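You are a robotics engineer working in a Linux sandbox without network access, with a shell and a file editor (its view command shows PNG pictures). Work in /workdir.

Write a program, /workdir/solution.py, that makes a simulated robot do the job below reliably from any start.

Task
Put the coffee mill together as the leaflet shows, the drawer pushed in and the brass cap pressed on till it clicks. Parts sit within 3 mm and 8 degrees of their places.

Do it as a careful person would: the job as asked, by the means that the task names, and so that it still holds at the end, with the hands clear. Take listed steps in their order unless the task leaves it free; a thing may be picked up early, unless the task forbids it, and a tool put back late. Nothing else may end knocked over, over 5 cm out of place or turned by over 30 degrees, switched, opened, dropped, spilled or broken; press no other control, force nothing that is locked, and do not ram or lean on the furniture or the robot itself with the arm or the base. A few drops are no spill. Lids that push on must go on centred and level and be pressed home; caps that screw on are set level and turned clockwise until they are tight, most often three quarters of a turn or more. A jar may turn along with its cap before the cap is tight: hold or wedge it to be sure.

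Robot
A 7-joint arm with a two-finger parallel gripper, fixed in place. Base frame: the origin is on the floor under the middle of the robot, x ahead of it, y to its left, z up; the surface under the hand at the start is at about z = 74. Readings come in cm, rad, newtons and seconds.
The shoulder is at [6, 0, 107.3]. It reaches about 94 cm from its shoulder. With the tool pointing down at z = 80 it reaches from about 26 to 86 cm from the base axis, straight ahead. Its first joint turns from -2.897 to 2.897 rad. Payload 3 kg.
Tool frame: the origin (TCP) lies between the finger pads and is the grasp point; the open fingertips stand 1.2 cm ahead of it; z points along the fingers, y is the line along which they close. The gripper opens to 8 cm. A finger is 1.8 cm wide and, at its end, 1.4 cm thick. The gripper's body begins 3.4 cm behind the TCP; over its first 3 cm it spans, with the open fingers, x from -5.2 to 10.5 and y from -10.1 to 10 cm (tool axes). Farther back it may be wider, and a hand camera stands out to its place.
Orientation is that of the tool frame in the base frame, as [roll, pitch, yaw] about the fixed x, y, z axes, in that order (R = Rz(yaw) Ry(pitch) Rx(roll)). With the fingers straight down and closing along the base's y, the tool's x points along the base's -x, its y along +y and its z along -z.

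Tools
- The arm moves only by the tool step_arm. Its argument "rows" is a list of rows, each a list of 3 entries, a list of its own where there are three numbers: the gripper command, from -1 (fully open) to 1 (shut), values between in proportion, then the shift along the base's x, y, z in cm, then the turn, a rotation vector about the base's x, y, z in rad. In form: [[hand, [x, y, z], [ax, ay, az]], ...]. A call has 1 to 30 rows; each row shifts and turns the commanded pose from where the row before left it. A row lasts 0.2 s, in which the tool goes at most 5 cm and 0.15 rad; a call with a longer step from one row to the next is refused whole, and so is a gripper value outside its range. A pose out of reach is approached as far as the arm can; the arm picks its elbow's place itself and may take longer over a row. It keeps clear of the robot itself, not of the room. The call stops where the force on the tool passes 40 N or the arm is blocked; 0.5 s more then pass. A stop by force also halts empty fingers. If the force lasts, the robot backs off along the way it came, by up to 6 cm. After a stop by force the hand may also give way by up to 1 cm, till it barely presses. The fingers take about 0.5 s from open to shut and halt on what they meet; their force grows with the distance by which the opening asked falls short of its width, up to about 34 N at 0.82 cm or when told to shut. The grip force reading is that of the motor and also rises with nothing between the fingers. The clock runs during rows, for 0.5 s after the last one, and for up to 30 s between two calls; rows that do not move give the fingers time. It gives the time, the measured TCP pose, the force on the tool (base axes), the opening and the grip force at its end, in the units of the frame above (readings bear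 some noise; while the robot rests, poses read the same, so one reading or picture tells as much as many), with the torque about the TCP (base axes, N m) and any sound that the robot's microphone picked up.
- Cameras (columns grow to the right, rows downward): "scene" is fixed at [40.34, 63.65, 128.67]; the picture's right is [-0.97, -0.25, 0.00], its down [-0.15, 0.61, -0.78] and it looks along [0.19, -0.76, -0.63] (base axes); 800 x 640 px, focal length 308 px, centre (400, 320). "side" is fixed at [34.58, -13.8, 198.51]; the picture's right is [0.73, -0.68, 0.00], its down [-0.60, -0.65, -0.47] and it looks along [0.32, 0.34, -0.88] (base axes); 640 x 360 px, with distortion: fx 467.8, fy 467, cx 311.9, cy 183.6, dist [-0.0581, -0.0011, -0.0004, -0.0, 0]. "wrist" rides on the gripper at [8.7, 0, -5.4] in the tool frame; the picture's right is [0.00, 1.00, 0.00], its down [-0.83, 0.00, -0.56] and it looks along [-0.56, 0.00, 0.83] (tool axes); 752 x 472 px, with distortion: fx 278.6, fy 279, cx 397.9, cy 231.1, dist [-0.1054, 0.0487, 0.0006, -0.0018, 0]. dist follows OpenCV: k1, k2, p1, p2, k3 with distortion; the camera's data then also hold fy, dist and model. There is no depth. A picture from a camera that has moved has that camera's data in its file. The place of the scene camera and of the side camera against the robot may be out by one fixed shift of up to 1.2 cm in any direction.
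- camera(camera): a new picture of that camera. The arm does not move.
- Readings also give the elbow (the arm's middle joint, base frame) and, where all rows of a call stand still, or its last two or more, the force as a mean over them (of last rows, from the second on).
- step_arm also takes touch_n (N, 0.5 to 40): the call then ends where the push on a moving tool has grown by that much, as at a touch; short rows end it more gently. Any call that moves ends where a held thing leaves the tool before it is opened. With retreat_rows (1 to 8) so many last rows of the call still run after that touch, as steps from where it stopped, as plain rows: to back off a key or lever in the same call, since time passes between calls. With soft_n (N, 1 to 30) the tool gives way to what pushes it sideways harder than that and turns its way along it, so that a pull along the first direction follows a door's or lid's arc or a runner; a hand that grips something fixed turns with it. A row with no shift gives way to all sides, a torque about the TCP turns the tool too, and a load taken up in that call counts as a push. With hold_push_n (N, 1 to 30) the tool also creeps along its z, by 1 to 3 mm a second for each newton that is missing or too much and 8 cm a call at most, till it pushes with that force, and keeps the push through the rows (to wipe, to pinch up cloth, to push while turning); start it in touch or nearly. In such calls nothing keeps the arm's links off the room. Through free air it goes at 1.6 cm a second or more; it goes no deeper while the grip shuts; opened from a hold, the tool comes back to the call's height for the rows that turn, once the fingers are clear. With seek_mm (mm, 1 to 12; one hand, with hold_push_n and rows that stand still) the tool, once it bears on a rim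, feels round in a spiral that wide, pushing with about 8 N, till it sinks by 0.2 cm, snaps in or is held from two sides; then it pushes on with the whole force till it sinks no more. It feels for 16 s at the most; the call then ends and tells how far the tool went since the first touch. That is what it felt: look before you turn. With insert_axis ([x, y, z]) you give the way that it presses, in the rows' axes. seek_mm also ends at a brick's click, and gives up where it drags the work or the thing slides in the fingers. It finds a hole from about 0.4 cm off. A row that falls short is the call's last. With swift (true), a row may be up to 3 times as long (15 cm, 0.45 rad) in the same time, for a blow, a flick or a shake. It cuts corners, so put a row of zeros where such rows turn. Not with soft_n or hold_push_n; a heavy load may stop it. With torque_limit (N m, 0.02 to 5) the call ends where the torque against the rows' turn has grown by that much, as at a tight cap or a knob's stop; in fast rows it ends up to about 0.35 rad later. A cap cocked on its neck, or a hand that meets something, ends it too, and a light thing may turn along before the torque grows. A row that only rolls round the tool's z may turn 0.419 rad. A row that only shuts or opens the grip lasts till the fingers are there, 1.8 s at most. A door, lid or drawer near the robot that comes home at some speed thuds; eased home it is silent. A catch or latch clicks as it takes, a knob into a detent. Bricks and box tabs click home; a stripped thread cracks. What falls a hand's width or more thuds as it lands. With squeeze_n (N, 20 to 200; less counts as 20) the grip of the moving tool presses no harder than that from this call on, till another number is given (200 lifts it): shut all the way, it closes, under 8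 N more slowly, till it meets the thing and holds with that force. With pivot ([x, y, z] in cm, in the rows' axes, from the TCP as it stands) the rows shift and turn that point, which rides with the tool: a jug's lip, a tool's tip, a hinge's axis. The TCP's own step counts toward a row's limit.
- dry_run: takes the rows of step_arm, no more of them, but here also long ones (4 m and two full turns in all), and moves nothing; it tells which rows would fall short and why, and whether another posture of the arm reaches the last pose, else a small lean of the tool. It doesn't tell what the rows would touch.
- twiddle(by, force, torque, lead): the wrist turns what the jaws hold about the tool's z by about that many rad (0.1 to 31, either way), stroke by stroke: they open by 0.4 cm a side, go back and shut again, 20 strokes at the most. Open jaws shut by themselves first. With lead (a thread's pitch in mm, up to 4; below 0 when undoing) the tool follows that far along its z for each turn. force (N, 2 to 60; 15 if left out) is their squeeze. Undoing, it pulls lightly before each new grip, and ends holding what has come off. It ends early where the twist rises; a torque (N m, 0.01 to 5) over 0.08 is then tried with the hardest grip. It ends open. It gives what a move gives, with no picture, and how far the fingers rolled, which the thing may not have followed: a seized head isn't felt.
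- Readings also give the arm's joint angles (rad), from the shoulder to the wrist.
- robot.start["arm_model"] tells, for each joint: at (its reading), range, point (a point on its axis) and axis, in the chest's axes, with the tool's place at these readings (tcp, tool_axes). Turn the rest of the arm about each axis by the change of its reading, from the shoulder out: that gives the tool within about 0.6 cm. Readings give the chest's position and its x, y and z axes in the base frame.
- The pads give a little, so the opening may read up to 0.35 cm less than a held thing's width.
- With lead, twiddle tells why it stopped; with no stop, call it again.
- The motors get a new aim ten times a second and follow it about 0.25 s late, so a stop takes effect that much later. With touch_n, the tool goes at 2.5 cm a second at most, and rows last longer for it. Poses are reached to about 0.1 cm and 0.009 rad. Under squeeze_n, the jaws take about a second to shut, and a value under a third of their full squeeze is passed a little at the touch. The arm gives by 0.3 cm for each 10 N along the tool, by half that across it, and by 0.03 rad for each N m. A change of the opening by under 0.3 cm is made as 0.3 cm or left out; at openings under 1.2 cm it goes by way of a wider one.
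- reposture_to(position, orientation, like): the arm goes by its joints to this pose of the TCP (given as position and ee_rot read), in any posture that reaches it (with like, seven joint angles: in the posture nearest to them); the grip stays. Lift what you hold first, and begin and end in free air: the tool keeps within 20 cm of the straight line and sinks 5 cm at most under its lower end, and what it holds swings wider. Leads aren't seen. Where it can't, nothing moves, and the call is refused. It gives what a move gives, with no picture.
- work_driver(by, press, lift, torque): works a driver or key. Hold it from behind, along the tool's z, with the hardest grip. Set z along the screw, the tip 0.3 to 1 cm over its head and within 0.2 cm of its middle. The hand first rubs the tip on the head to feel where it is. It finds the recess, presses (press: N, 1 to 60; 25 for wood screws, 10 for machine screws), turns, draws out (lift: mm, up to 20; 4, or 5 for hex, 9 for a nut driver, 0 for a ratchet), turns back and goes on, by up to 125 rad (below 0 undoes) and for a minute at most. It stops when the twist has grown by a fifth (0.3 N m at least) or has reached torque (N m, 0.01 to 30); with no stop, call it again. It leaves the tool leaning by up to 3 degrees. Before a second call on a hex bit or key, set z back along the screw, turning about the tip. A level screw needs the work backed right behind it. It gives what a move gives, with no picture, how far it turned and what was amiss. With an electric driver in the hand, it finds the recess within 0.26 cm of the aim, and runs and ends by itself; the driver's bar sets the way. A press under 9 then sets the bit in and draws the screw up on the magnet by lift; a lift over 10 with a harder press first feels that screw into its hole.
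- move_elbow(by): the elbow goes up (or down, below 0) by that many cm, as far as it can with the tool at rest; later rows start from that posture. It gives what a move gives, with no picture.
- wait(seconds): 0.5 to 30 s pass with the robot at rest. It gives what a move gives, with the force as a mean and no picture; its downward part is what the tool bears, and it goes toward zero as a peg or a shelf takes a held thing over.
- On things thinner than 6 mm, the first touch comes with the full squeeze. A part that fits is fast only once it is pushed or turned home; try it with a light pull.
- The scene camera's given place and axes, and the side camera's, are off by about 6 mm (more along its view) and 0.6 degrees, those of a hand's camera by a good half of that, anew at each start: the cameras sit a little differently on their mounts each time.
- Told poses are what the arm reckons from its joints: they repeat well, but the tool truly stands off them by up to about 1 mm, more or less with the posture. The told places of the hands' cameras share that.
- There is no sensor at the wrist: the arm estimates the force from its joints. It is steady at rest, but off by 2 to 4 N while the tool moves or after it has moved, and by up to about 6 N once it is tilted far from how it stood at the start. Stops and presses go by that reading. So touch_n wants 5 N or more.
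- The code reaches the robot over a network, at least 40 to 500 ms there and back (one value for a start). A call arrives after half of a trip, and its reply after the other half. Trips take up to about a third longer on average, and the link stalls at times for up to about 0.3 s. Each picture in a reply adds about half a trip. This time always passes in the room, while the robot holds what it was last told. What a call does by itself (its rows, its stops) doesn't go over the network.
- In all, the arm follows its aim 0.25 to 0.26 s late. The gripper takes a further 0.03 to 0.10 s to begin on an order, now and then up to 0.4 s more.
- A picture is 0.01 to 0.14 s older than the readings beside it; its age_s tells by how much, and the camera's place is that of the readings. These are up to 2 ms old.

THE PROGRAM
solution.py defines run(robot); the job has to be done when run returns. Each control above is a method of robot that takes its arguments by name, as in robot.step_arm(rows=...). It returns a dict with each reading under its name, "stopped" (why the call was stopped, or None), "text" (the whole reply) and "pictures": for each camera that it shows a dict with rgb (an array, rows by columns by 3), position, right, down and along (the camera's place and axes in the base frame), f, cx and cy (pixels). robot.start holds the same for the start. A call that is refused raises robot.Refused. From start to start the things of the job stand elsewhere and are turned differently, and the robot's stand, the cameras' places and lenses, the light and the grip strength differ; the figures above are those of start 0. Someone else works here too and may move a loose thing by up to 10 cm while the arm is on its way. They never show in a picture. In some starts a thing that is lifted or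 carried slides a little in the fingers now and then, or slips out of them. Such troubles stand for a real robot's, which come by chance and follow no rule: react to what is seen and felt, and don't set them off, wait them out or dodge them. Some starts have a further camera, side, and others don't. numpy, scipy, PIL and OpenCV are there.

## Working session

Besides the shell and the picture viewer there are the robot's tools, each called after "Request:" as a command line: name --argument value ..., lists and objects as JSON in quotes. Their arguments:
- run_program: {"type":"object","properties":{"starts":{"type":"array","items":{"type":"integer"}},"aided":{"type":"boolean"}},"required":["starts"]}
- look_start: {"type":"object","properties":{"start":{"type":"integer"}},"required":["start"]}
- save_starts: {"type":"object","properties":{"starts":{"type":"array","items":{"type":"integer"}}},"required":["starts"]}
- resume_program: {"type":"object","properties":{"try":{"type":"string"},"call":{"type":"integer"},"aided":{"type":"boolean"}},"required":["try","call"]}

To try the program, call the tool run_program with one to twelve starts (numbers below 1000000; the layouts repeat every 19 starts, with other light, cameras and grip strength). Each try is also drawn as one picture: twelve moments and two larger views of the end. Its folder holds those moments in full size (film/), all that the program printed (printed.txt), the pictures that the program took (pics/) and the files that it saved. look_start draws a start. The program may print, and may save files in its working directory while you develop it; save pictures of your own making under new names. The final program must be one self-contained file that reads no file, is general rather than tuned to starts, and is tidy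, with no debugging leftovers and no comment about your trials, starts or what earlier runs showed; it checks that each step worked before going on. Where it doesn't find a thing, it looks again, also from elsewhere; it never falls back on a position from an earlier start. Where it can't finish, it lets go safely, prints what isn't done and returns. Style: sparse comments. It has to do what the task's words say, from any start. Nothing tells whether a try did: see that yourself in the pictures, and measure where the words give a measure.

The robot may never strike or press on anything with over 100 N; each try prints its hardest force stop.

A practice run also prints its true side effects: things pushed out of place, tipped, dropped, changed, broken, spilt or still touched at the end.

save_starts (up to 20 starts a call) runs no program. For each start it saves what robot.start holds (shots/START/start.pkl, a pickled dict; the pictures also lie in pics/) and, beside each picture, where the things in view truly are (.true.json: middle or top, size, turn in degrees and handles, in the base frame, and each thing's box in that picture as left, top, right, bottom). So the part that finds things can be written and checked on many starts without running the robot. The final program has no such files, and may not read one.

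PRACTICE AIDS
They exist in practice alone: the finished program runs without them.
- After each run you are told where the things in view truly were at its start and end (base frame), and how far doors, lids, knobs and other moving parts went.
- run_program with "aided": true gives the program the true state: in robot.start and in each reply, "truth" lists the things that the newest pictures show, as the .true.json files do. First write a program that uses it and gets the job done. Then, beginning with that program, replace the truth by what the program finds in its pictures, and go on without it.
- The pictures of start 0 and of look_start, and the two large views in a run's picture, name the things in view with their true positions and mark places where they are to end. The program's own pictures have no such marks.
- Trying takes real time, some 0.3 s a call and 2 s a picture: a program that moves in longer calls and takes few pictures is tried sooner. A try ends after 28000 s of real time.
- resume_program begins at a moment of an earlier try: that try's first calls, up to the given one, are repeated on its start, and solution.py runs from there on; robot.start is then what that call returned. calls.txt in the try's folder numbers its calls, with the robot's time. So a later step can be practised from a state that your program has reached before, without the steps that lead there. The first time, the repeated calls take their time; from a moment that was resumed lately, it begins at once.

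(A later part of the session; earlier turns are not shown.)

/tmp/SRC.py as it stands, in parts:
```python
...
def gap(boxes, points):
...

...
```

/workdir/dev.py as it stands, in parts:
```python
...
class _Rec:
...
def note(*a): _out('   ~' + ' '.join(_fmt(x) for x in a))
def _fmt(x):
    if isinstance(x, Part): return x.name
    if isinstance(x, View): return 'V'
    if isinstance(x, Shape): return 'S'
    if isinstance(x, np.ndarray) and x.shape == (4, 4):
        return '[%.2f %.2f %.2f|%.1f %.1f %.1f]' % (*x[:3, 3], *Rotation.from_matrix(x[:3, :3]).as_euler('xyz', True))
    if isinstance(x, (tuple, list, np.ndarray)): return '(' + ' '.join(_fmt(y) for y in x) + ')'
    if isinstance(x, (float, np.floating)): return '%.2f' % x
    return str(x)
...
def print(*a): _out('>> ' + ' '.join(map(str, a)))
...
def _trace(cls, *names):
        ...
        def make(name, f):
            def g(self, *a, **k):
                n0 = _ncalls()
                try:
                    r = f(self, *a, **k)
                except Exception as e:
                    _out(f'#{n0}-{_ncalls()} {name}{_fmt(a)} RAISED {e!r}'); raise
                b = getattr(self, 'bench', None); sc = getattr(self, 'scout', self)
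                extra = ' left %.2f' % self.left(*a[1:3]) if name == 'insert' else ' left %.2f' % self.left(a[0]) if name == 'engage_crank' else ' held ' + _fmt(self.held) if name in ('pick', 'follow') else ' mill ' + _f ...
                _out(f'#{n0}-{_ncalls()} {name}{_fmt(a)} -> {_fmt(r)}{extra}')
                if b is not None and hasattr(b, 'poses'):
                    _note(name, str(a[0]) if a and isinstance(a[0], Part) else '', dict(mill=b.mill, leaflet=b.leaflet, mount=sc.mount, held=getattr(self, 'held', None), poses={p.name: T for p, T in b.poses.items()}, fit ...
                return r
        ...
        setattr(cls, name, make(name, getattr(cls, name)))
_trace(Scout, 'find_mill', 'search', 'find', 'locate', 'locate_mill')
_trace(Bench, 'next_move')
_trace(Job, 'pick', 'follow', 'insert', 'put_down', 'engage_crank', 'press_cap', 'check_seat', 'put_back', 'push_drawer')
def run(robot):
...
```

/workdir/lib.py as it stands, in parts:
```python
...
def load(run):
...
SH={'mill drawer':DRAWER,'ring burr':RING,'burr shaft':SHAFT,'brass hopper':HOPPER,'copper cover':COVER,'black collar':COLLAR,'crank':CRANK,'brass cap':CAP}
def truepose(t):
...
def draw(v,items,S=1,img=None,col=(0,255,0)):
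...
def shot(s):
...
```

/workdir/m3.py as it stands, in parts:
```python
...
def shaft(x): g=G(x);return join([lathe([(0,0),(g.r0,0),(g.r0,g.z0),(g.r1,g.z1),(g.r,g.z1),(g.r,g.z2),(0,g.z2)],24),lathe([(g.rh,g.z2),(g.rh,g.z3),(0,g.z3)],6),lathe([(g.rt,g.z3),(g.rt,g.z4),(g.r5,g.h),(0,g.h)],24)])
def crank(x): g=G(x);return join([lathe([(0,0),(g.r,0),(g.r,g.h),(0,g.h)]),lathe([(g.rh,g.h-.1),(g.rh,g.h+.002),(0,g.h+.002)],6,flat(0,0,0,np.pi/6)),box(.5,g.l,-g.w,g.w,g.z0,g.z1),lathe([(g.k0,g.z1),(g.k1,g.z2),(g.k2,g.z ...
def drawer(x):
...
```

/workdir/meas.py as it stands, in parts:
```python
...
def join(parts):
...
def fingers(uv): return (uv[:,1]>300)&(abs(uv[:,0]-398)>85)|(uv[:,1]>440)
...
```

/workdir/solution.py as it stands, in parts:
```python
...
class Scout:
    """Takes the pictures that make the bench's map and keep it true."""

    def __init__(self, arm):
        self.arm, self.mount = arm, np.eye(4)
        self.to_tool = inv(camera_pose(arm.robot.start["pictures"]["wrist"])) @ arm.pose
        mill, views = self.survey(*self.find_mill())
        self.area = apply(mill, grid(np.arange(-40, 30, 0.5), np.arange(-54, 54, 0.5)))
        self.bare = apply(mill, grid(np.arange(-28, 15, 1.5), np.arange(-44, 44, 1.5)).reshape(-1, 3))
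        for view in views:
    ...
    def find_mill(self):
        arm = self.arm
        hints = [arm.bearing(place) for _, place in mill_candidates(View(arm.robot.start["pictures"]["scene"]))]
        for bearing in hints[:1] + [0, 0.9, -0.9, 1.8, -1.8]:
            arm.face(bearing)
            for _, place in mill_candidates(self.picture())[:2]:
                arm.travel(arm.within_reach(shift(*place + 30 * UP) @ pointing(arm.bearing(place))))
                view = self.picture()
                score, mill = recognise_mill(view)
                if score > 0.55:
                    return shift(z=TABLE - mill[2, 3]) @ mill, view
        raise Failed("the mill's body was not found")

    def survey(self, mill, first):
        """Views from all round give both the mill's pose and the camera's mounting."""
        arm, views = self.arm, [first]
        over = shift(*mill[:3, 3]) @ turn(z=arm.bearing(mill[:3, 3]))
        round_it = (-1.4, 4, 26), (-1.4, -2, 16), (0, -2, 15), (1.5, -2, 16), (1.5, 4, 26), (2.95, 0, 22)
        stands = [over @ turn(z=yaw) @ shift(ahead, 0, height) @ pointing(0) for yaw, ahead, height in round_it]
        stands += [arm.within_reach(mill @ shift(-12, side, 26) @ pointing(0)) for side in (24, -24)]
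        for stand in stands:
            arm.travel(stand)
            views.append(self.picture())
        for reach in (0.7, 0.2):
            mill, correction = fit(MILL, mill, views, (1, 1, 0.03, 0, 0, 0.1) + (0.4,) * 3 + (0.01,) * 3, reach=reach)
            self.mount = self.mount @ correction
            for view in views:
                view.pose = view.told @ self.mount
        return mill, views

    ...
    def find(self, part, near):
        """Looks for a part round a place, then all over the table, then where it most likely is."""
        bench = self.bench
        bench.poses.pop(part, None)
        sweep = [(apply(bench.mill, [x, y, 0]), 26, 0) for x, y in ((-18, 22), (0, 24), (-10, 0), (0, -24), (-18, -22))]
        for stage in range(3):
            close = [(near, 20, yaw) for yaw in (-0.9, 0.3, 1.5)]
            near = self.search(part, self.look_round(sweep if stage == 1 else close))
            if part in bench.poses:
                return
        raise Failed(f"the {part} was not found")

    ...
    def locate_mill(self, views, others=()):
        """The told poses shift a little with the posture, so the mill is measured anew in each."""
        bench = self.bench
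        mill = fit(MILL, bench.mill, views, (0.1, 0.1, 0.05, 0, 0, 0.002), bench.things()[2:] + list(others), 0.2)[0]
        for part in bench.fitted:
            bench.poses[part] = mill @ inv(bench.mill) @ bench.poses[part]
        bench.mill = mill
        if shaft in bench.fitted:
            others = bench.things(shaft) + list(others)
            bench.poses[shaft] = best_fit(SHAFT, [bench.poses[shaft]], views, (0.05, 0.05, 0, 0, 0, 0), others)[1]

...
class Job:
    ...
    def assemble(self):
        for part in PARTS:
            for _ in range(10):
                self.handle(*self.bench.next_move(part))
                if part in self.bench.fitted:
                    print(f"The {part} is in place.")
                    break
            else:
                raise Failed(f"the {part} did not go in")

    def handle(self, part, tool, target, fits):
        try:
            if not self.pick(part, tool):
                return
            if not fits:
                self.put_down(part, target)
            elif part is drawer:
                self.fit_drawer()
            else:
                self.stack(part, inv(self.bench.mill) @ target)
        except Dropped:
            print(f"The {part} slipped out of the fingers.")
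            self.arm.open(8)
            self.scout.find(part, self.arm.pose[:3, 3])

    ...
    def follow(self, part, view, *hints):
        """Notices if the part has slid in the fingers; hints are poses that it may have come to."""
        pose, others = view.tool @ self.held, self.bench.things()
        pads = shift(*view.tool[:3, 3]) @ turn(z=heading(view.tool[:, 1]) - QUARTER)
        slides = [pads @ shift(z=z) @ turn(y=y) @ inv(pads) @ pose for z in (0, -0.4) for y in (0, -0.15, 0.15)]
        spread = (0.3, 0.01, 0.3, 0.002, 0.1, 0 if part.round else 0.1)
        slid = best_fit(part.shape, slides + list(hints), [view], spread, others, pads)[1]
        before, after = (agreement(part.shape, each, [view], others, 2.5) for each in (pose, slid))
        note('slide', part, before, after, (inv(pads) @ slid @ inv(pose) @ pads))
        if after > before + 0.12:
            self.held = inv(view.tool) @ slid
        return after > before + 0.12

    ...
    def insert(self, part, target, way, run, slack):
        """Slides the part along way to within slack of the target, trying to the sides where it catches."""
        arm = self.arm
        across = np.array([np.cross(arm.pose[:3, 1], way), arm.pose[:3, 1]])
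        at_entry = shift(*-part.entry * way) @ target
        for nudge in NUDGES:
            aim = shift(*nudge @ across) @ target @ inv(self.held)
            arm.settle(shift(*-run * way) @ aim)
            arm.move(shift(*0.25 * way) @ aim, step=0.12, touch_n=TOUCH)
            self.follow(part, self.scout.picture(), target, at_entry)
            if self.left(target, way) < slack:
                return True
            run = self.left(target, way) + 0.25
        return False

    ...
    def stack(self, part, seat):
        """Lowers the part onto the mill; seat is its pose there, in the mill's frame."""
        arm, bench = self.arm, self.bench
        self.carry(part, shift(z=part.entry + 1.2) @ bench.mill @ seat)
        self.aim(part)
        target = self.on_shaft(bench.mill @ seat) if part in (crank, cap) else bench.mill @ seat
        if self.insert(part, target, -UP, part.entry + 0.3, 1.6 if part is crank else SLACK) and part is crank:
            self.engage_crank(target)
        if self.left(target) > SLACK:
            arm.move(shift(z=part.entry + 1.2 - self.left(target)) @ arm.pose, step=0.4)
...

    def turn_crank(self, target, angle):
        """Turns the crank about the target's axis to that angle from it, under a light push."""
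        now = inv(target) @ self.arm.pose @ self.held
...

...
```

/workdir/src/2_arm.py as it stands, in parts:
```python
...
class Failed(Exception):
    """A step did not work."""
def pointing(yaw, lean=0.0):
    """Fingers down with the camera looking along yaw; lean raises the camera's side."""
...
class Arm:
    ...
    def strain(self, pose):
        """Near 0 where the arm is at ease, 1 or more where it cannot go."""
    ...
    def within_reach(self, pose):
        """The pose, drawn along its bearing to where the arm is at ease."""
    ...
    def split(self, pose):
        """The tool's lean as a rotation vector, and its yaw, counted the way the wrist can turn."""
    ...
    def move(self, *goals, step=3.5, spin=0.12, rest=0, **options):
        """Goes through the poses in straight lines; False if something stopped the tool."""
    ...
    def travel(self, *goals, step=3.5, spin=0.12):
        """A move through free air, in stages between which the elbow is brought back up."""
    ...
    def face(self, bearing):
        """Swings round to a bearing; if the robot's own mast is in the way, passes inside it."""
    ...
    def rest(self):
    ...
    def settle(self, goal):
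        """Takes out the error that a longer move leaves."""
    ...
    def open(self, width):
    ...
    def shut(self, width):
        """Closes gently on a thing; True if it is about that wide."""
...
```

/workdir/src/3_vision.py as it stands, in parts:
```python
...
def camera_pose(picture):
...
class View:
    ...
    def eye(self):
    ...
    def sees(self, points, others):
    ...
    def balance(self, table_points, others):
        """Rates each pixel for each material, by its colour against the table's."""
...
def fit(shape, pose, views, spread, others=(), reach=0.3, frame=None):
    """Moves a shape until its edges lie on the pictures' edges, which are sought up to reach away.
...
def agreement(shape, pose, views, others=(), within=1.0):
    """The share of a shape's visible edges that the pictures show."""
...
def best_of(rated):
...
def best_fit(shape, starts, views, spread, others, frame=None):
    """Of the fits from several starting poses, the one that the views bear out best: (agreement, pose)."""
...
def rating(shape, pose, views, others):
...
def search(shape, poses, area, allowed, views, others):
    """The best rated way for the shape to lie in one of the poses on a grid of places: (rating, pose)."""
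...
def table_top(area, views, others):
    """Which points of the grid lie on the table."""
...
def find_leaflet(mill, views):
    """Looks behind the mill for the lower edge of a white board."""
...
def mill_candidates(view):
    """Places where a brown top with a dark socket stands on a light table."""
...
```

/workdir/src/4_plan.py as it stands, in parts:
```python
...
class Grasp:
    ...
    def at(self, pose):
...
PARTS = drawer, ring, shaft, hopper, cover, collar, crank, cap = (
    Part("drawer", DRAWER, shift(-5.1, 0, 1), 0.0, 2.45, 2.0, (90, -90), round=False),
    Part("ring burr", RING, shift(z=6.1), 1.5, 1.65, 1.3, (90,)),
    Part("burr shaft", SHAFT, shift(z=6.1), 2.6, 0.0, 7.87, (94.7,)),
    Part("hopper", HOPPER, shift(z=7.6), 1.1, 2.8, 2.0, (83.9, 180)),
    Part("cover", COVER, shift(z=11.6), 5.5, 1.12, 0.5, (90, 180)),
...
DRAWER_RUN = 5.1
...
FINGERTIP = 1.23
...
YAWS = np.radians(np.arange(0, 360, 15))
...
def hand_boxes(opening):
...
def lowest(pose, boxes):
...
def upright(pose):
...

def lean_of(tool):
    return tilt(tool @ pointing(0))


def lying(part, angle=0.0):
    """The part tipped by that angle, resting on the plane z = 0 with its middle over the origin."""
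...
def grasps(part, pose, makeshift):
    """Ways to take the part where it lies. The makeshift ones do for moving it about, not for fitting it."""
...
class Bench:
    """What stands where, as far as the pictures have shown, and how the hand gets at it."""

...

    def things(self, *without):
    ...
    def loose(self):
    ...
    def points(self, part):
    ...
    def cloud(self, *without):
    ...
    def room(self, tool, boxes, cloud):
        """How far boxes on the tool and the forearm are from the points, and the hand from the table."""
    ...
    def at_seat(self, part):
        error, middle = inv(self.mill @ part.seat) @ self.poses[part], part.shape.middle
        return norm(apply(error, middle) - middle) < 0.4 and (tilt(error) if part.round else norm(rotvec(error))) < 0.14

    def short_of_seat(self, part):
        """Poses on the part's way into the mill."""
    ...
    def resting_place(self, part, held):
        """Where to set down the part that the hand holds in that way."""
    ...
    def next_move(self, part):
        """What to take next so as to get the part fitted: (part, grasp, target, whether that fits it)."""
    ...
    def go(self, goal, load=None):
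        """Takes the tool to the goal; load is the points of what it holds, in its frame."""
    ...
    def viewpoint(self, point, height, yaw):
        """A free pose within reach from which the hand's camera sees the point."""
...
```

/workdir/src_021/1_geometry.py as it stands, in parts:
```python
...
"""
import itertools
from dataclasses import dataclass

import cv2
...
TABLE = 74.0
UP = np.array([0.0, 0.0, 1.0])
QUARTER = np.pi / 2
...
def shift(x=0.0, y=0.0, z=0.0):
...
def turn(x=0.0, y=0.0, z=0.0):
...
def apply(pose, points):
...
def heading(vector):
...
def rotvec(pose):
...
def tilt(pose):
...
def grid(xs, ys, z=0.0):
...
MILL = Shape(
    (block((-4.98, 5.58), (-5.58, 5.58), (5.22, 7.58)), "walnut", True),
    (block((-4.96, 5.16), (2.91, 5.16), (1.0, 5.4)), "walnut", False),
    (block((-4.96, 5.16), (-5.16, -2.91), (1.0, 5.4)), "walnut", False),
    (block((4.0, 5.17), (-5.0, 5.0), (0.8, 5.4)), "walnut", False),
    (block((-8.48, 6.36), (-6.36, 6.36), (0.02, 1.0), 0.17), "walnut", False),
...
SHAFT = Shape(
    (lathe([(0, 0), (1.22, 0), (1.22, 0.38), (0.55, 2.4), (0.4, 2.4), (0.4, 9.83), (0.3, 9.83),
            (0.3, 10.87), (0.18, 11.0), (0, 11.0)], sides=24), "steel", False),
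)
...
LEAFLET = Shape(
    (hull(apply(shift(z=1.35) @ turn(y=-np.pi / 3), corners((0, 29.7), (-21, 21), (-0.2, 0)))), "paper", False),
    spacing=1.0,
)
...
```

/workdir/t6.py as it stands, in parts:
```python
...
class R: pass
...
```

```bash
cd /workdir && cat > src/5_scout.py <<'E'


# Finding things

SEARCH_ORDER = cover, drawer, hopper, ring, crank, collar, cap, shaft
SURE, DOUBTFUL = 0.3, 0.1
SWEEP = (-18, 22), (4, 24), (-14, 0), (4, -24), (-18, -22)


def resting_poses(part, degrees):
    alike = part.round and degrees % 180 == 0
    return [turn(z=yaw) @ lying(part, np.radians(degrees)) for yaw in ([0] if alike else YAWS)]


def recognise_mill(view):
    guesses = [shift(*place) @ turn(z=yaw) for _, place in mill_candidates(view)[:1] for yaw in np.arange(0, 6.28, 0.1)]
    guesses.sort(key=lambda pose: -agreement(MILL, pose, [view], within=2.5))
    fitted = [fit(MILL, pose, [view], (1, 1, 0.3, 0, 0, 0.1), reach=0.6)[0] for pose in guesses[:6]]
    return best_of((agreement(MILL, pose, [view]), pose) for pose in fitted)


class Scout:
    """Takes the pictures that make the bench's map and keep it true."""

    def __init__(self, arm):
        self.arm, self.mount = arm, np.eye(4)
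        self.to_tool = inv(camera_pose(arm.robot.start["pictures"]["wrist"])) @ arm.pose
        mill, views = self.survey(*self.find_mill())
        self.area = apply(mill, grid(np.arange(-40, 30, 0.5), np.arange(-54, 54, 0.5)))
        self.bare = apply(mill, grid(np.arange(-28, 15, 1.5), np.arange(-44, 44, 1.5)).reshape(-1, 3))
        for view in views:
            view.balance(self.bare, [(MILL, mill)])
        leaflet = find_leaflet(mill, views)
        self.top = table_top(self.area, views, [(MILL, mill), (LEAFLET, leaflet)])
        self.bench = Bench(arm, mill, leaflet, self.area[2::6, ::6][self.top[2::6, ::6]])
        doubts = {}
        for part in SEARCH_ORDER:
            score, pose = self.on_table(part, views, 0)
            if score > SURE:
                self.bench.poses[part] = pose
            else:
                doubts[part] = pose if score > DOUBTFUL else mill
        for part, guess in doubts.items():
            self.find(part, apply(guess, part.shape.middle))

    def picture(self):
        picture = self.arm.robot.camera(camera="wrist")["pictures"]["wrist"]
        return View(picture, self.mount, camera_pose(picture) @ self.to_tool, self.arm.opening)

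    def look(self):
        view = self.picture()
        view.balance(self.bare, self.bench.things())
        return view

    def look_from(self, point, height, yaw):
        self.bench.go(self.bench.viewpoint(point, height, yaw))
        self.arm.open(8)
        return self.look()

    def find_mill(self):
        arm = self.arm
        hints = [arm.bearing(place) for _, place in mill_candidates(View(arm.robot.start["pictures"]["scene"]))]
        for bearing in hints[:1] + [0, 0.9, -0.9, 1.8, -1.8]:
            arm.face(bearing)
            for _, place in mill_candidates(self.picture())[:2]:
                arm.travel(arm.within_reach(shift(*place + 30 * UP) @ pointing(arm.bearing(place))))
                view = self.picture()
                score, mill = recognise_mill(view)
                if score > 0.55:
                    return shift(z=TABLE - mill[2, 3]) @ mill, view
        raise Failed("the mill's body was not found")

    def survey(self, mill, first):
        """Views from all round give both the mill's pose and the camera's mounting."""
        arm, views = self.arm, [first]
        over = shift(*mill[:3, 3]) @ turn(z=arm.bearing(mill[:3, 3]))
        round_it = (-1.4, 4, 26), (-1.4, -2, 16), (0, -2, 15), (1.5, -2, 16), (1.5, 4, 26), (2.95, 0, 22)
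        stands = [over @ turn(z=yaw) @ shift(ahead, 0, height) @ pointing(0) for yaw, ahead, height in round_it]
        stands += [arm.within_reach(mill @ shift(-12, side, 26) @ pointing(0)) for side in (24, -24)]
        for stand in stands:
            arm.travel(stand)
            views.append(self.picture())
        for reach in (0.7, 0.2):
            mill, correction = fit(MILL, mill, views, (1, 1, 0.03, 0, 0, 0.1) + (0.4,) * 3 + (0.01,) * 3, reach=reach)
            self.mount = self.mount @ correction
            for view in views:
                view.pose = view.told @ self.mount
        return mill, views

    def on_table(self, part, views, degrees):
        return search(part.shape, resting_poses(part, degrees), self.area, self.top, views, self.bench.things(part))

    def on_mill(self, part, views, starts):
        others = self.bench.things(part)
        spread = (0.2, 0.2, 0.1) + ((0, 0, 0) if part.round else (0.02, 0.02, 0.1))
        pose = best_fit(part.shape, starts, views, spread, others)[1]
        return rating(part.shape, pose, views, others), pose

    def anywhere(self, part, views):
        """The part's likeliest pose, be it standing, fallen or on the mill: (rating, pose)."""
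        found = [self.on_table(part, views, degrees) for degrees in (0, *part.falls)]
        if part is PARTS[len(self.bench.fitted)]:
            found.append(self.on_mill(part, views, self.bench.short_of_seat(part)))
        return best_of(found)

    def find(self, part, near):
        """Looks for a part round a place, then all over the table, and makes sure of it from close by."""
        bench = self.bench
        around = [(near, 20, yaw) for yaw in (-0.9, 0.3, 1.5)]
        all_over = [(apply(bench.mill, [x, y, 0]), 26, 0) for x, y in SWEEP]
        behind_mill = [(apply(bench.mill, [9, 0, 0]), 22, yaw) for yaw in (-1.4, 1.5)]
        for stands in (around, all_over + behind_mill):
            score, pose = self.anywhere(part, [self.look_from(*stand) for stand in stands])
            if score > DOUBTFUL:
                bench.poses[part] = pose
                views = [self.look_from(apply(pose, part.shape.middle), 13, yaw) for yaw in (2.2, 0.5, -1.2)]
                score, pose = self.anywhere(part, views)
                if score > SURE:
                    bench.poses[part] = pose
                    return True
            bench.poses.pop(part, None)
        return False

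    def locate(self, part, views, rise=0.0):
        """Refines a loose part's pose: (agreement, pose)."""
        pose = self.bench.poses[part]
        spread = (0.4, 0.4, rise, 0, 0, 0 if part.round and upright(pose) else 0.1)
        return best_fit(part.shape, [pose], views, spread, self.bench.things(part))

    def check_loose(self, view, wanted):
        """Finds again what is not where the view should show it; True if the map was right."""
        bench, before = self.bench, dict(self.bench.poses)
        shown = [part for part in bench.loose() if part is wanted or (
            norm(before[part][:3, 3] - view.eye) < 32
            and view.sees(bench.points(part)[::5], bench.things(part)).mean() > 0.8)]
        located = {part: self.locate(part, [view]) for part in shown}
        for part, (score, pose) in located.items():
            if score > 0.55:
                bench.poses[part] = pose
            elif not self.find(part, apply(before[part], part.shape.middle)):
                return False
        return all(alike(part, before[part], bench.poses[part], 0.8) for part in shown)

    def locate_mill(self, view, held=()):
        """The told poses shift a little with the posture, so the mill is measured anew in each."""
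        bench = self.bench
        mill = fit(MILL, bench.mill, [view], (0.1, 0.1, 0.05, 0, 0, 0.002), bench.things()[2:] + list(held), 0.2)[0]
        drift, bench.mill = mill @ inv(bench.mill), mill
        for part in bench.fitted:
            bench.poses[part] = drift @ bench.poses[part]
        return drift

    def locate_shaft(self, views, held=()):
        """The shaft has some play; a single view tells it only across the line of sight."""
        bench = self.bench
        if shaft in bench.fitted:
            pose = bench.poses[shaft]
            sight = shift(*pose[:3, 3]) @ turn(z=heading(pose[:3, 3] - views[0].eye))
            spread = (0.1 * (len(views) > 1), 0.1, 0, 0, 0, 0)
            starts = [pose, bench.mill @ shaft.seat][:len(views)]
            bench.poses[shaft] = best_fit(SHAFT, starts, views, spread, bench.things(shaft) + list(held), sight)[1]

    def examine_mill(self, point):
        """Two views at right angles of a point on the mill."""
        yaw = self.arm.split(self.arm.pose)[-1] - self.arm.bearing(self.arm.pose[:3, 3])
        first = self.look_from(point, 20, yaw)
        self.locate_mill(first)
        second = self.look_from(point, 20, yaw + (QUARTER if yaw < 0.3 else -QUARTER))
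        first.pose = self.locate_mill(second) @ first.pose
        return [first, second]

    def inspect(self, part):
        """Enters in the map where a part that was left on the mill really is."""
        bench = self.bench
        bench.poses[part] = seat = bench.mill @ part.seat
        views = self.examine_mill(seat[:3, 3])
        score, bench.poses[part] = self.on_mill(part, views, [bench.mill @ part.seat])
        if score < 0.2:
            self.find(part, seat[:3, 3])
        elif part is not cap:
            self.locate_shaft(views)
E
cat > src/6_job.py <<'E'


# The job

ATTEMPTS = 12
TOUCH = 6.0
SLACK = 0.35
NUDGES = [(0, 0)] + [(radius * np.cos(angle), radius * np.sin(angle))
                     for radius, count in ((0.09, 4), (0.18, 8)) for angle in np.arange(count) * 2 * np.pi / count]


class Job:
    def __init__(self, arm):
        self.arm = arm
        self.scout = Scout(arm)
        self.bench = self.scout.bench
        self.in_hand, self.held = None, np.eye(4)    # the part last taken, and its pose in the tool's frame

    def assemble(self):
        for part in PARTS:
            self.install(part)
            self.bench.fitted.append(part)
            print(f"The {part} is in place.")

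    def install(self, part):
        bench = self.bench
        for _ in range(ATTEMPTS):
            if part not in bench.poses and not self.scout.find(part, bench.mill[:3, 3]):
                raise Failed(f"the {part} was not found")
            if bench.at_seat(part) and (part is not cap or self.arm.clicked):
                return
            if part is cap and bench.at_seat(cap):
                self.press_cap()
            else:
                self.handle(*bench.next_move(part))
        raise Failed(f"the {part} did not go home")

    def handle(self, part, grasp, target, fits):
        try:
            if not self.pick(part, grasp):
                return
            if not fits:
                self.put_down(part, target)
            elif part is drawer:
                self.fit_drawer()
            else:
                self.stack(part, inv(self.bench.mill) @ target)
        except Dropped:
            print(f"The {part} slipped out of the fingers.")
            self.arm.open(0)
            self.scout.find(part, self.arm.pose[:3, 3])

    def pick(self, part, grasp):
        arm, bench, scout = self.arm, self.bench, self.scout
        above = shift(z=8) @ grasp.at(bench.poses[part])
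        bench.go(above)
        arm.open(grasp.opening)
        view = scout.look()
        if not scout.check_loose(view, part):
            return False
        if norm(arm.pose - above) > 1:
            bench.go(above)
            arm.open(grasp.opening)
        tool = grasp.at(bench.poses[part])
        if arm.move(shift(z=3) @ tool, step=1.5) and arm.move(tool, step=0.4, touch_n=8):
            pose = scout.locate(part, [view, scout.picture()], 0.1)[1]
            if alike(part, pose, bench.poses[part], 0.5):
                arm.settle(grasp.at(pose))
                arm.holding = arm.shut(grasp.width)
        if not arm.holding:
            arm.open(grasp.opening)
            arm.move(shift(z=8) @ arm.pose, step=1.5)
            scout.find(part, tool[:3, 3])
            return False
        self.in_hand, self.held = part, inv(arm.pose) @ pose
        self.held[1, 3] -= (self.held @ grasp.tool)[1, 3]
        del bench.poses[part]
        arm.clicked = False
        return True

    def follow(self, part, view, *hints):
        """Notices if the part has slid in the fingers; hints are poses that it may have come to."""
        pose, others = view.tool @ self.held, self.bench.things()
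        pads = shift(*view.tool[:3, 3]) @ turn(z=heading(view.tool[:, 1]) - QUARTER)
        slides = [pads @ shift(z=z) @ turn(y=y) @ inv(pads) @ pose for z in (0, -0.4) for y in (0, -0.15, 0.15)]
        spread = (0.3, 0.01, 0.3, 0.002, 0.1, 0 if part.round else 0.1)
        slid = best_fit(part.shape, slides + list(hints), [view], spread, others, pads)[1]
        before, after = (agreement(part.shape, each, [view], others, 2.5) for each in (pose, slid))
        note('slide', part, before, after, (inv(pads) @ slid @ inv(pose) @ pads))
        if after > before + 0.12:
            self.held = inv(view.tool) @ slid
        return after > before + 0.12

    def carry(self, part, pose):
        self.bench.go(pose @ inv(self.held), apply(self.held, part.shape.points))

    def aim(self, part):
        self.arm.rest()
        view = self.scout.picture()
        self.follow(part, view)
        held = [(part.shape, view.tool @ self.held)]
        self.scout.locate_mill(view, held)
        self.scout.locate_shaft([view], held)

    def left(self, target, way=-UP):
        return (target - self.arm.pose @ self.held)[:3, 3] @ way

    def release(self, part, away=4 * UP):
        self.bench.poses[part] = self.arm.pose @ self.held
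        self.arm.open(self.arm.opening + 1.4)
        self.arm.move(shift(*away) @ self.arm.pose, step=1.0)

    def put_down(self, part, target):
        self.carry(part, shift(z=1.5) @ target)
        self.follow(part, self.scout.picture())
        self.arm.move(shift(z=0.6) @ target @ inv(self.held), step=0.5)
        self.arm.move(shift(z=-0.3) @ target @ inv(self.held), step=0.12, touch_n=TOUCH)
        self.release(part)
        self.bench.poses[part] = target
        if tilt(target) > 0.05:
            self.scout.find(part, apply(target, part.shape.middle))

    def put_back(self, part):
        self.put_down(part, self.bench.resting_place(part, self.held))

    def insert(self, part, target, way, run, slack):
        """Slides the part along way to within slack of the target, trying to the sides where it catches."""
        arm = self.arm
        across = np.array([np.cross(arm.pose[:3, 1], way), arm.pose[:3, 1]])
        at_entry = shift(*-part.entry * way) @ target
        for nudge in NUDGES:
            aim = shift(*nudge @ across) @ target @ inv(self.held)
            arm.settle(shift(*-run * way) @ aim)
            arm.move(shift(*0.25 * way) @ aim, step=0.12, touch_n=TOUCH)
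            self.follow(part, self.scout.picture(), target, at_entry)
            if self.left(target, way) < slack:
                return True
            run = self.left(target, way) + 0.25
        return False

    def fit_drawer(self):
        arm, bench = self.arm, self.bench
        before = shift(-11.2, 0, 1.0) @ drawer.seat
        self.carry(drawer, bench.mill @ before)
        self.aim(drawer)
        inward = bench.mill[:3, 0]
        if not self.insert(drawer, bench.mill @ shift(-DRAWER_RUN, 0, 0.2) @ drawer.seat, inward, 9.3 - DRAWER_RUN, 0.6):
            arm.move(shift(*self.left(bench.mill @ before, inward) * inward) @ arm.pose, step=0.5)
            return self.put_back(drawer)
        arm.move(shift(z=-0.2) @ arm.pose, step=0.1, touch_n=TOUCH)
        self.release(drawer, 5 * UP - inward)
        self.push_drawer()
        self.scout.inspect(drawer)

    def push_drawer(self):
        arm, bench = self.arm, self.bench
        home = bench.mill @ shift(-8.55, 0, 3.2) @ pointing(0, -0.25)
        inward = bench.mill[:3, 0]
        arm.open(0.4)
        bench.go(shift(*-(DRAWER_RUN + 1.5) * inward) @ home)
        for force in (10, 20, 30):
            arm.move(shift(*0.6 * inward) @ home, step=0.25, touch_n=force)
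            if (home - arm.pose)[:3, 3] @ inward < 0.2:
                break
        arm.move(shift(*-inward) @ arm.pose, step=0.5)

    def on_shaft(self, pose):
        return shift(*(self.bench.poses[shaft] - pose)[:2, 3]) @ pose

    def stack(self, part, seat):
        """Lowers the part onto the mill; seat is its pose there, in the mill's frame."""
        arm, bench, scout = self.arm, self.bench, self.scout
        self.carry(part, shift(z=part.entry + 1.2) @ bench.mill @ seat)
        self.aim(part)
        target = self.on_shaft(bench.mill @ seat) if part in (crank, cap) else bench.mill @ seat
        if self.insert(part, target, -UP, part.entry + 0.3, 1.6 if part is crank else SLACK) and part is crank:
            self.engage_crank(target)
        if self.left(target) < SLACK:
            self.release(part)
            scout.inspect(part)
        else:
            arm.move(shift(z=part.entry + 1.2 - self.left(target)) @ arm.pose, step=0.4)
            self.put_back(part)
            scout.locate_shaft(scout.examine_mill(bench.mill[:3, 3]))

    def turn_crank(self, target, angle):
        """Turns the crank about the target's axis to that angle from it, under a light push."""
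        now = inv(target) @ self.arm.pose @ self.held
        sweep = np.linspace(heading(now[:, 0]), angle, 6)[1:]
        self.arm.move(*(target @ shift(z=now[2, 3]) @ turn(z=each) @ inv(self.held) for each in sweep),
                      spin=0.05, hold_push_n=5, insert_axis=[0, 0, -1])

    def engage_crank(self, target):
        for angle in (0.6, -0.6, 0.6, -0.6):
            if self.left(target) > SLACK:
                self.turn_crank(target, angle)
        # Going past the mark and back leaves the shaft's flats centred in the hub.
        for angle in (-0.4, 0.2, 0):
            self.turn_crank(self.bench.mill @ crank.seat, angle)

    def press_cap(self):
        arm, bench = self.arm, self.bench
        press = shift(*apply(bench.poses[cap], [0, 0, 1.82 + FINGERTIP])) @ pointing(arm.split(arm.pose)[-1])
        bench.go(shift(z=1.5) @ press)
        arm.open(0)
        arm.settle(shift(z=0.4) @ press)
        for force in (14, 22, 32):
            if not arm.clicked:
                arm.move(shift(z=-2) @ press, step=0.1, touch_n=force)
        arm.move(shift(z=2) @ press, step=1.0)
        arm.open(8)
        self.scout.inspect(cap)

    def withdraw(self):
        """Sets down what the hand still holds and takes the hand clear."""
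        arm = self.arm
        with suppress(Failed, Dropped):
            if arm.holding:
                self.put_back(self.in_hand)
        with suppress(Dropped):
            if arm.holding:
                arm.move(shift(z=TABLE + FINGERTIP - arm.pose[2, 3]) @ arm.pose, step=0.3, touch_n=TOUCH)
        arm.open(arm.opening + 1.4)
        arm.move(shift(z=max(0, TABLE + 32 - arm.pose[2, 3])) @ arm.pose, step=2.0)


def run(robot):
    job = None
    try:
        job = Job(Arm(robot))
        job.assemble()
        print("The coffee mill is put together.")
    except (Failed, robot.Refused) as trouble:
        undone = PARTS[len(job.bench.fitted):] if job else PARTS
        print(f"Stopped, because {trouble}. Not fitted: {', '.join(map(str, undone))}.")
    if job:
        job.withdraw()
E
python - <<'E'
def sub(f,a,b,n=1):
    s=open(f).read(); assert s.count(a)>=1,(f,a); open(f,'w').write(s.replace(a,b,n))
sub('/workdir/src/1_geometry.py','import itertools\n','import itertools\nfrom contextlib import suppress\n')
sub('/workdir/src/4_plan.py','''        error, middle = inv(self.mill @ part.seat) @ self.poses[part], part.shape.middle
        return norm(apply(error, middle) - middle) < 0.4 and (tilt(error) if part.round else norm(rotvec(error))) < 0.14
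''','''        return alike(part, self.mill @ part.seat, self.poses[part], 0.4)
''')
sub('/workdir/src/4_plan.py','''def lean_of(tool):''','''def alike(part, first, second, within):
    change, middle = inv(first) @ second, part.shape.middle
    return norm(apply(change, middle) - middle) < within and (tilt(change) if part.round else norm(rotvec(change))) < 0.14


def lean_of(tool):''')
sub('/workdir/src/5_scout.py','''    alike = part.round and degrees % 180 == 0
    return [turn(z=yaw) @ lying(part, np.radians(degrees)) for yaw in ([0] if alike else YAWS)]''','''    on_end = part.round and degrees % 180 == 0
    return [turn(z=yaw) @ lying(part, np.radians(degrees)) for yaw in ([0] if on_end else YAWS)]''')
sub('/workdir/dev.py',"_trace(Scout, 'find_mill', 'search', 'find', 'locate', 'locate_mill')","_trace(Scout, 'find_mill', 'on_table', 'on_mill', 'find', 'locate', 'locate_mill', 'locate_shaft', 'inspect')")
sub('/workdir/dev.py',"'check_seat', ","'assemble', ")
sub('/workdir/dev.py',"RAISED {e!r}'); raise","RAISED {e!r}'); raise")
sub('/workdir/dev.py',"if name == 'locate_mill' else ''","if name == 'locate_mill' else ' rel ' + _fmt(inv(b.mill @ shaft.seat) @ b.poses[shaft]) if name == 'locate_shaft' and shaft in b.fitted else ' rel ' + _fmt(inv(b.mill @ a[0].seat) @ r[1]) + ' agr %.2f' % agreement(a[0].shape, r[1], a[1], b.things(a[0])) if name == 'on_mill' else ''")
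sub('/workdir/dev.py',"    if isinstance(x, Shape): return 'S'\n","    if isinstance(x, Shape): return 'S'\n    if isinstance(x, Grasp): return _fmt(x.tool) + ' w%.2f a%.1f r%.1f' % (x.width, x.aside, x.risk)\n    if isinstance(x, list) and len(x) > 4: return '..'\n")
E
cat > tplan.py <<'E'
from t6 import *
import time
def bench_lay(s):
    M,L,P=pickle.load(open(f'v/lay{s}.pkl','rb'));r=R();r.start,d=shot(s);arm=Arm(r)
    for n in SH:
        if n not in P: P[n]=truepose(d[n])
    b=Bench(arm,M,L,apply(M,grid(np.arange(-39,30,3.),np.arange(-54,54,3.)).reshape(-1,3)))
    b.poses={next(p for p in PARTS if p.shape is SH[n]):T for n,T in P.items()}
    return b
def play(b):
    out=[]
    for part in PARTS[len(b.fitted):]:
        for _ in range(8):
            t=time.time()
            try: p,g,T,fits=b.next_move(part)
            except Failed as e: return out+['FAILED '+str(e)]
            lean=lambda X:int(round(np.degrees(np.arcsin(X[2,0]))))
            txt='%s:%d>%d'%(p.name.split()[-1 if p is not ring else 0],lean(g.at(b.poses[p])),lean(T@g.tool))+(' r%.1f'%g.risk if g.risk else '')+(' tilt%d'%np.degrees(tilt(T)) if tilt(T)>.05 else '')+(' %ds'%(time.time()-t) if time.time()-t>3 else '')
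            out.append(txt if fits else '('+txt+')')
            if fits: b.poses[p]=b.mill@p.seat;b.fitted.append(p);break
            b.poses[p]=T if tilt(T)<.05 else shift(*apply(T,p.shape.middle)[:2],TABLE)@turn(z=heading(T[:,0]))@lying(p,0 if tilt(T)<.7 else np.radians(p.falls[0]))
        else: return out+['LOOP']
    return out
if __name__=='__main__':
  for s in range(19):
    print(s,' '.join(play(bench_lay(s))),flush=True)
E
sh mk.sh && time python tplan.py
```

```text
0 (cap:0>0 13s) drawer:0>0 (shaft:0>0 10s) ring:8>8 shaft:0>0 hopper:52>52 cover:32>32 collar:0>0 crank:16>16 cap:0>0
1 (hopper:0>0 3s) drawer:23>23 ring:0>0 shaft:0>0 hopper:52>52 cover:32>32 collar:-8>-8 crank:0>0 cap:16>16
2 (cap:0>0 12s) drawer:8>8 ring:0>0 shaft:0>0 hopper:52>52 cover:32>32 collar:0>0 crank:0>0 cap:0>0
3 (ring:0>0 7s) drawer:-8>-8 ring:0>0 shaft:0>0 hopper:52>52 cover:16>16 collar:0>0 crank:0>0 cap:0>0
4 (cover:0>0 9s) drawer:-8>-8 34s ring:-8>-8 35s shaft:0>0 35s hopper:52>52 30s cover:32>32 32s FAILED the hand cannot get at the collar
5 (ring:0>0 6s) drawer:8>8 ring:0>0 shaft:0>0 hopper:52>52 cover:32>32 collar:0>0 crank:0>0 cap:16>16
6 drawer:-8>-8 ring:0>0 shaft:0>0 hopper:52>52 cover:32>32 collar:8>8 crank:0>0 cap:0>0
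7 (cover:8>8 5s) drawer:0>0 ring:0>0 shaft:0>0 hopper:52>52 cover:32>32 collar:0>0 crank:0>0 cap:0>0
8 (cover:0>0 8s) (cap:8>8 r1.2 15s) drawer:8>8 ring:-8>-8 shaft:0>0 hopper:52>52 cover:32>32 collar:8>8 crank:0>0 cap:0>0
9 drawer:8>8 ring:-8>-8 shaft:0>0 hopper:52>52 cover:32>32 collar:0>0 crank:0>0 cap:42>42
10 (crank:8>8 3s) drawer:-8>-8 ring:0>0 shaft:0>0 hopper:52>52 cover:32>32 collar:0>0 crank:0>0 cap:16>16
11 (crank:16>16 3s) drawer:8>8 ring:0>0 shaft:0>0 hopper:52>52 cover:23>23 collar:0>0 crank:0>0 cap:0>0
12 (crank:-8>-8 3s) drawer:-8>-8 ring:0>0 shaft:0>0 hopper:52>52 cover:32>32 collar:0>0 crank:0>0 cap:0>0
13 (cover:0>0 6s) drawer:-8>-8 ring:0>0 shaft:0>0 hopper:52>52 cover:32>32 collar:0>0 crank:-8>-8 cap:0>0
14 (cover:0>0 6s) (crank:8>8 3s) drawer:-8>-8 ring:0>0 shaft:0>0 hopper:52>52 cover:32>32 collar:0>0 crank:32>32 cap:0>0
15 (ring:-16>-16 6s) (drawer:16>16) drawer:-8>-8 ring:0>0 shaft:0>0 hopper:52>52 cover:32>32 collar:-16>-16 crank:16>16 cap:0>0
16 (collar:0>0 12s) (cap:0>0 13s) drawer:-8>-8 ring:0>0 shaft:0>0 hopper:52>52 cover:42>42 collar:0>0 crank:0>0 cap:0>0
17 (ring:0>0 8s) (cap:23>23 15s) drawer:0>0 ring:0>0 shaft:0>0 hopper:52>52 cover:32>32 collar:8>8 crank:8>8 cap:0>0
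18 (collar:0>0 13s) (crank:-16>-16) drawer:-8>-8 ring:-8>-8 shaft:0>0 hopper:52>52 cover:32>32 collar:0>0 crank:0>0 cap:0>0
real	9m6.535s
user	8m59.439s
sys	0m7.192s
```

```bash
cd /workdir && time python tdet.py $(seq 0 18)
```

```text
0 leaflet 0.47 [17.7  4.8] 10.5 -30.5 cove 0.45 draw 0.61 hopp 0.44 burr 0.62 cran 0.4 coll 0.48 cap 0.32 shaf 0.36 19.9
1 leaflet 0.51 [22.8  5.4] -6.7 -30.5 cove 0.54 draw 0.72 hopp 0.51 burr 0.53 cran 0.42 coll 0.46 cap 0.47 shaf 0.46 16.6
2 leaflet 0.54 [22.5 -9.4] -0.9 -30.5 cove 0.44 draw 0.61 hopp 0.57 burr 0.6 cran 0.55 coll 0.49 cap 0.42 shaf 0.55 16.7
3 leaflet 0.38 [16.5  2. ] -0.7 -30.5 cove 0.49 draw 0.7 hopp 0.48 burr 0.62 cran 0.47 coll 0.5 cap 0.38 shaf 0.45 16.3
4 leaflet 0.43 [14.   6.4] -2.9 -30.5 cove 0.53 draw 0.61 hopp 0.47 burr 0.64 cran 0.42 coll 0.53 cap 0.31 shaf 0.55 20.9
5 leaflet 0.52 [20.9 -0.8] -5.3 -30.0 cove 0.52 draw 0.62 hopp 0.55 burr 0.63 cran 0.44 coll 0.51 cap 0.4 shaf 0.51 16.3
6 leaflet 0.44 [21.3 -3.9] 5.7 -30.5 cove 0.42 draw 0.71 hopp 0.53 burr 0.56 cran 0.5 coll 0.48 cap 0.49 shaf 0.51 17.5
7 leaflet 0.46 [23. -3.] 2.9 -30.5 cove 0.52 draw 0.6 hopp 0.4 burr 0.6 cran 0.43 coll 0.36 cap 0.29 shaf 0.46 17.1
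8 leaflet 0.51 [16.5  1.4] 3.2 -30.5 cove 0.5 draw 0.62 hopp 0.51 burr 0.44 cran 0.49 coll 0.45 cap 0.44 shaf 0.49 15.7
9 leaflet 0.47 [22.5  6.4] 2.3 -30.5 cove 0.39 draw 0.61 hopp 0.49 burr 0.49 cran 0.41 coll 0.49 cap 0.16 BAD[-0.1  0.8]shaf 0.54 16.4
10 leaflet 0.49 [20.1 -9.6] -8.1 -30.5 cove 0.45 draw 0.7 hopp 0.48 burr 0.58 cran 0.47 coll 0.46 cap 0.42 shaf 0.49 15.7
11 leaflet 0.48 [21.9  1.1] -1.7 -30.5 cove 0.48 draw 0.67 hopp 0.51 burr 0.66 cran 0.53 coll 0.53 cap 0.41 shaf 0.49 18.5
12 leaflet 0.47 [18.7  3.8] 0.4 -31.0 cove 0.5 draw 0.6 hopp 0.4 burr 0.63 cran 0.53 coll 0.5 cap 0.42 shaf 0.48 16.5
13 leaflet 0.34 [17.3  6.9] 1.1 -30.5 cove 0.54 draw 0.71 hopp 0.46 burr 0.61 cran 0.57 coll 0.45 cap 0.35 shaf 0.4 17.7
14 leaflet 0.46 [19.2 -2.5] -6.2 -31.0 cove 0.5 draw 0.58 hopp 0.56 burr 0.57 cran 0.49 coll 0.49 cap 0.45 shaf 0.56 BAD[50.6  4.6]20.2
15 leaflet 0.47 [21.4 -7. ] -7.4 -30.5 cove 0.5 draw 0.73 hopp 0.4 burr 0.61 cran 0.46 coll 0.35 cap 0.4 shaf 0.56 17.6
16 leaflet 0.42 [ 14.3 -11.3] -10.0 -30.5 cove 0.4 draw 0.57 hopp 0.45 burr 0.56 cran 0.39 coll 0.34 cap 0.29 shaf 0.47 18.9
17 leaflet 0.48 [21.5 10. ] -7.7 -31.0 cove 0.45 draw 0.37 hopp 0.42 burr 0.61 cran 0.49 coll 0.41 cap 0.42 shaf 0.52 16.5
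18 leaflet 0.5 [23.5 -4.5] -9.0 -31.5 cove 0.41 draw 0.75 hopp 0.47 burr 0.47 cran 0.52 coll 0.37 cap 0.41 shaf 0.51 18.2
real	5m33.595s
user	5m36.157s
sys	0m1.245s
```

```bash
cd /workdir && grep next_move runs/020_start11/trace.txt | cut -c1-150; cat > t11.py <<'E'
from tplan import *
b=bench_lay(4)
for p in (collar,crank,cap): T=inv(b.mill)@b.poses[p];print(p,T[:3,3],np.degrees(heading(T[:,0])))
log,M,mount,V,tr=survey(4)
ims=[draw(V[i],[]) for i in (1,2,4,5)]
cv2.imwrite('v/a.png',np.vstack([np.hstack(ims[:2]),np.hstack(ims[2:])]))
E
python t11.py
```

```text
#23-23 next_move(drawer) -> (crank [69.03 27.31 76.88|180.0 -23.0 150.0] [56.50 4.49 74.00|0.0 0.0 -90.1] False)
#40-40 next_move(drawer) -> (drawer [37.47 47.28 77.79|-180.0 -8.0 -114.6] [46.33 31.05 75.00|0.0 0.0 -0.1] True)
#74-74 next_move(ring burr) -> (ring burr [50.11 14.71 76.88|-180.0 0.0 -150.0] [56.53 31.04 80.09|0.0 0.0 -0.1] True)
#97-97 next_move(burr shaft) -> (burr shaft [60.41 42.19 82.23|-180.0 0.0 -135.0] [56.51 31.04 80.10|0.0 0.0 -0.0] True)
#120-120 next_move(hopper) -> (hopper [58.60 16.58 78.27|180.0 -52.0 150.0] [56.52 31.04 81.57|0.0 0.0 15.0] True)
#142-142 next_move(cover) -> (cover [70.58 14.87 76.64|180.0 -32.0 -15.0] [56.49 31.07 85.67|0.0 0.0 0.1] True)
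#169-169 next_move(collar) -> (collar [44.96 18.72 75.40|-180.0 0.0 -150.0] [56.58 31.01 87.77|0.0 0.0 0.0] True)
#195-195 next_move(crank) -> (crank [56.50 4.49 75.36|-180.0 0.0 -90.1] [56.53 31.05 88.90|0.0 0.0 -90.0] True)
#224-224 next_move(cap) -> (cap [67.44 2.19 75.48|180.0 0.0 180.0] [56.53 31.05 90.14|0.0 0.0 -0.1] True)
collar [10.177  5.406 -0.002] 10.010813119931154
crank [ 9.026  0.963 -0.002] -78.98918688006884
cap [-6.92  -9.398 -0.002] -37.98918688006886
```

View /workdir/v/a.png

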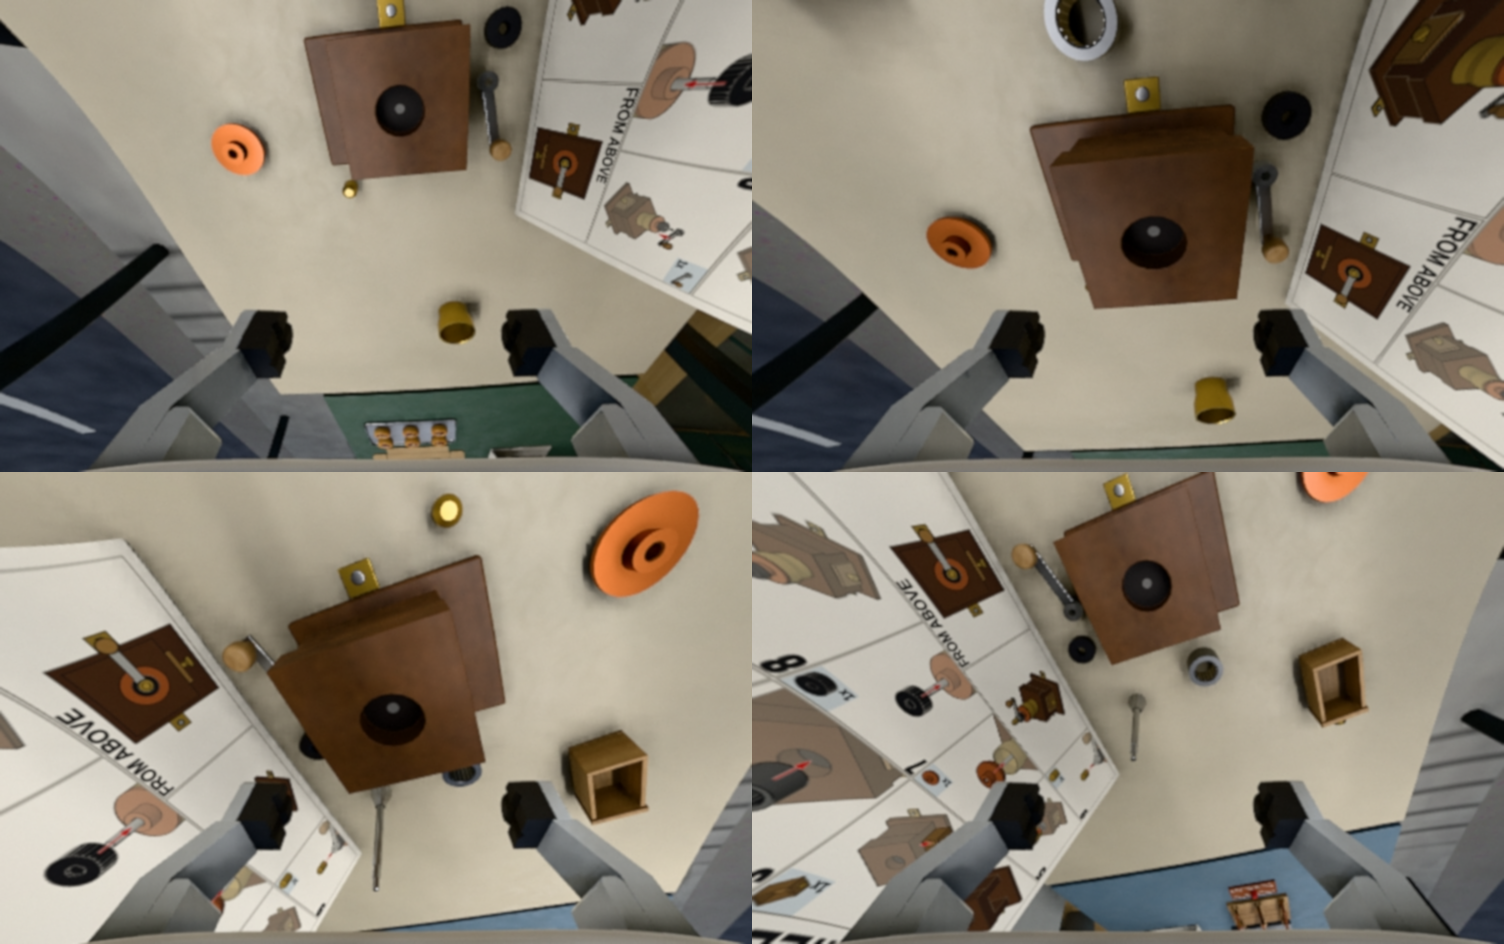

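```bash
cd /workdir && cat > t11.py <<'E'
from tplan import *
def why(b,part,without,n=8):
    c=b.cloud(part,*without);rows=[]
    for g in grasps(part,b.poses[part],True):
        T=g.at(b.poses[part]);bx=hand_boxes(g.opening);cc=c[c[:,2]>lowest(T,bx)]
        r=b.room(T,bx,cc)
        if r>0.05:
            l=apply(inv(T),cc);rows.append((r,max(b.arm.strain(T),b.arm.strain(shift(z=8)@T)),*np.degrees([heading(-T[:,0])-heading(b.mill[:,0]),np.arcsin(T[2,0])]),g.aside,g.risk,T[2,3]-TABLE,np.argmin([gap(x[None],l) for x in bx])))
    print(part,[str(w) for w in without]);print(np.array(sorted(rows,reverse=True)[:n]).round(2))
if __name__=='__main__':
    b=bench_lay(4)
    why(b,crank,[]);why(b,collar,[crank]);why(b,collar,[crank,shaft,ring])
E
python t11.py
```

```text
crank []
[[  0.63   1.43 -14.99   8.     0.     0.9    2.74   4.  ]
 [  0.59   1.4    0.01   8.     0.     0.9    2.74   4.  ]
 [  0.31   1.49   0.01   8.     0.     0.     2.74   4.  ]
 [  0.29   1.03  15.01  -0.     0.     0.9    2.63   0.  ]
 [  0.25   1.52 -14.99   8.     0.     0.     2.74   4.  ]
 [  0.22   1.35  15.01   8.     0.     0.9    2.74   0.  ]
 [  0.2    1.43  15.01   8.     0.     0.     2.74   4.  ]
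 [  0.15   0.96  15.01  -0.     0.     0.     2.63   0.  ]]
collar ['crank']
[[  0.61   0.81   0.01   8.     1.8    3.76   1.94   7.  ]
 [  0.57   1.1    0.01  12.     1.8    3.76   1.99   4.  ]
 [  0.49   0.87   0.01   8.     0.     1.76   1.94   7.  ]
 [  0.49   0.94   0.01   8.    -1.8    3.76   1.94   7.  ]
 [  0.46   0.9    0.01   8.     1.8    2.86   1.94   4.  ]
 [  0.43   1.23 -14.99  12.    -1.8    2.86   1.99   4.  ]
 [  0.41   0.96   0.01   8.     0.     0.86   1.94   4.  ]
 [  0.38   1.22   0.01  12.    -1.8    3.76   1.99   4.  ]]
collar ['crank', 'burr shaft', 'ring burr']
[[ 0.87  0.96 15.01 12.    1.8   3.76  1.99  4.  ]
 [ 0.61  0.81  0.01  8.    1.8   3.76  1.94  7.  ]
 [ 0.57  1.1   0.01 12.    1.8   3.76  1.99  4.  ]
 [ 0.54  1.23 15.01 16.    1.8   3.76  2.03  4.  ]
 [ 0.49  0.83 15.01  8.    0.    1.76  1.94  7.  ]
 [ 0.49  0.69 15.01  8.    1.8   3.76  1.94  7.  ]
 [ 0.49  0.87  0.01  8.    0.    1.76  1.94  7.  ]
 [ 0.49  0.94  0.01  8.   -1.8   3.76  1.94  7.  ]]
```

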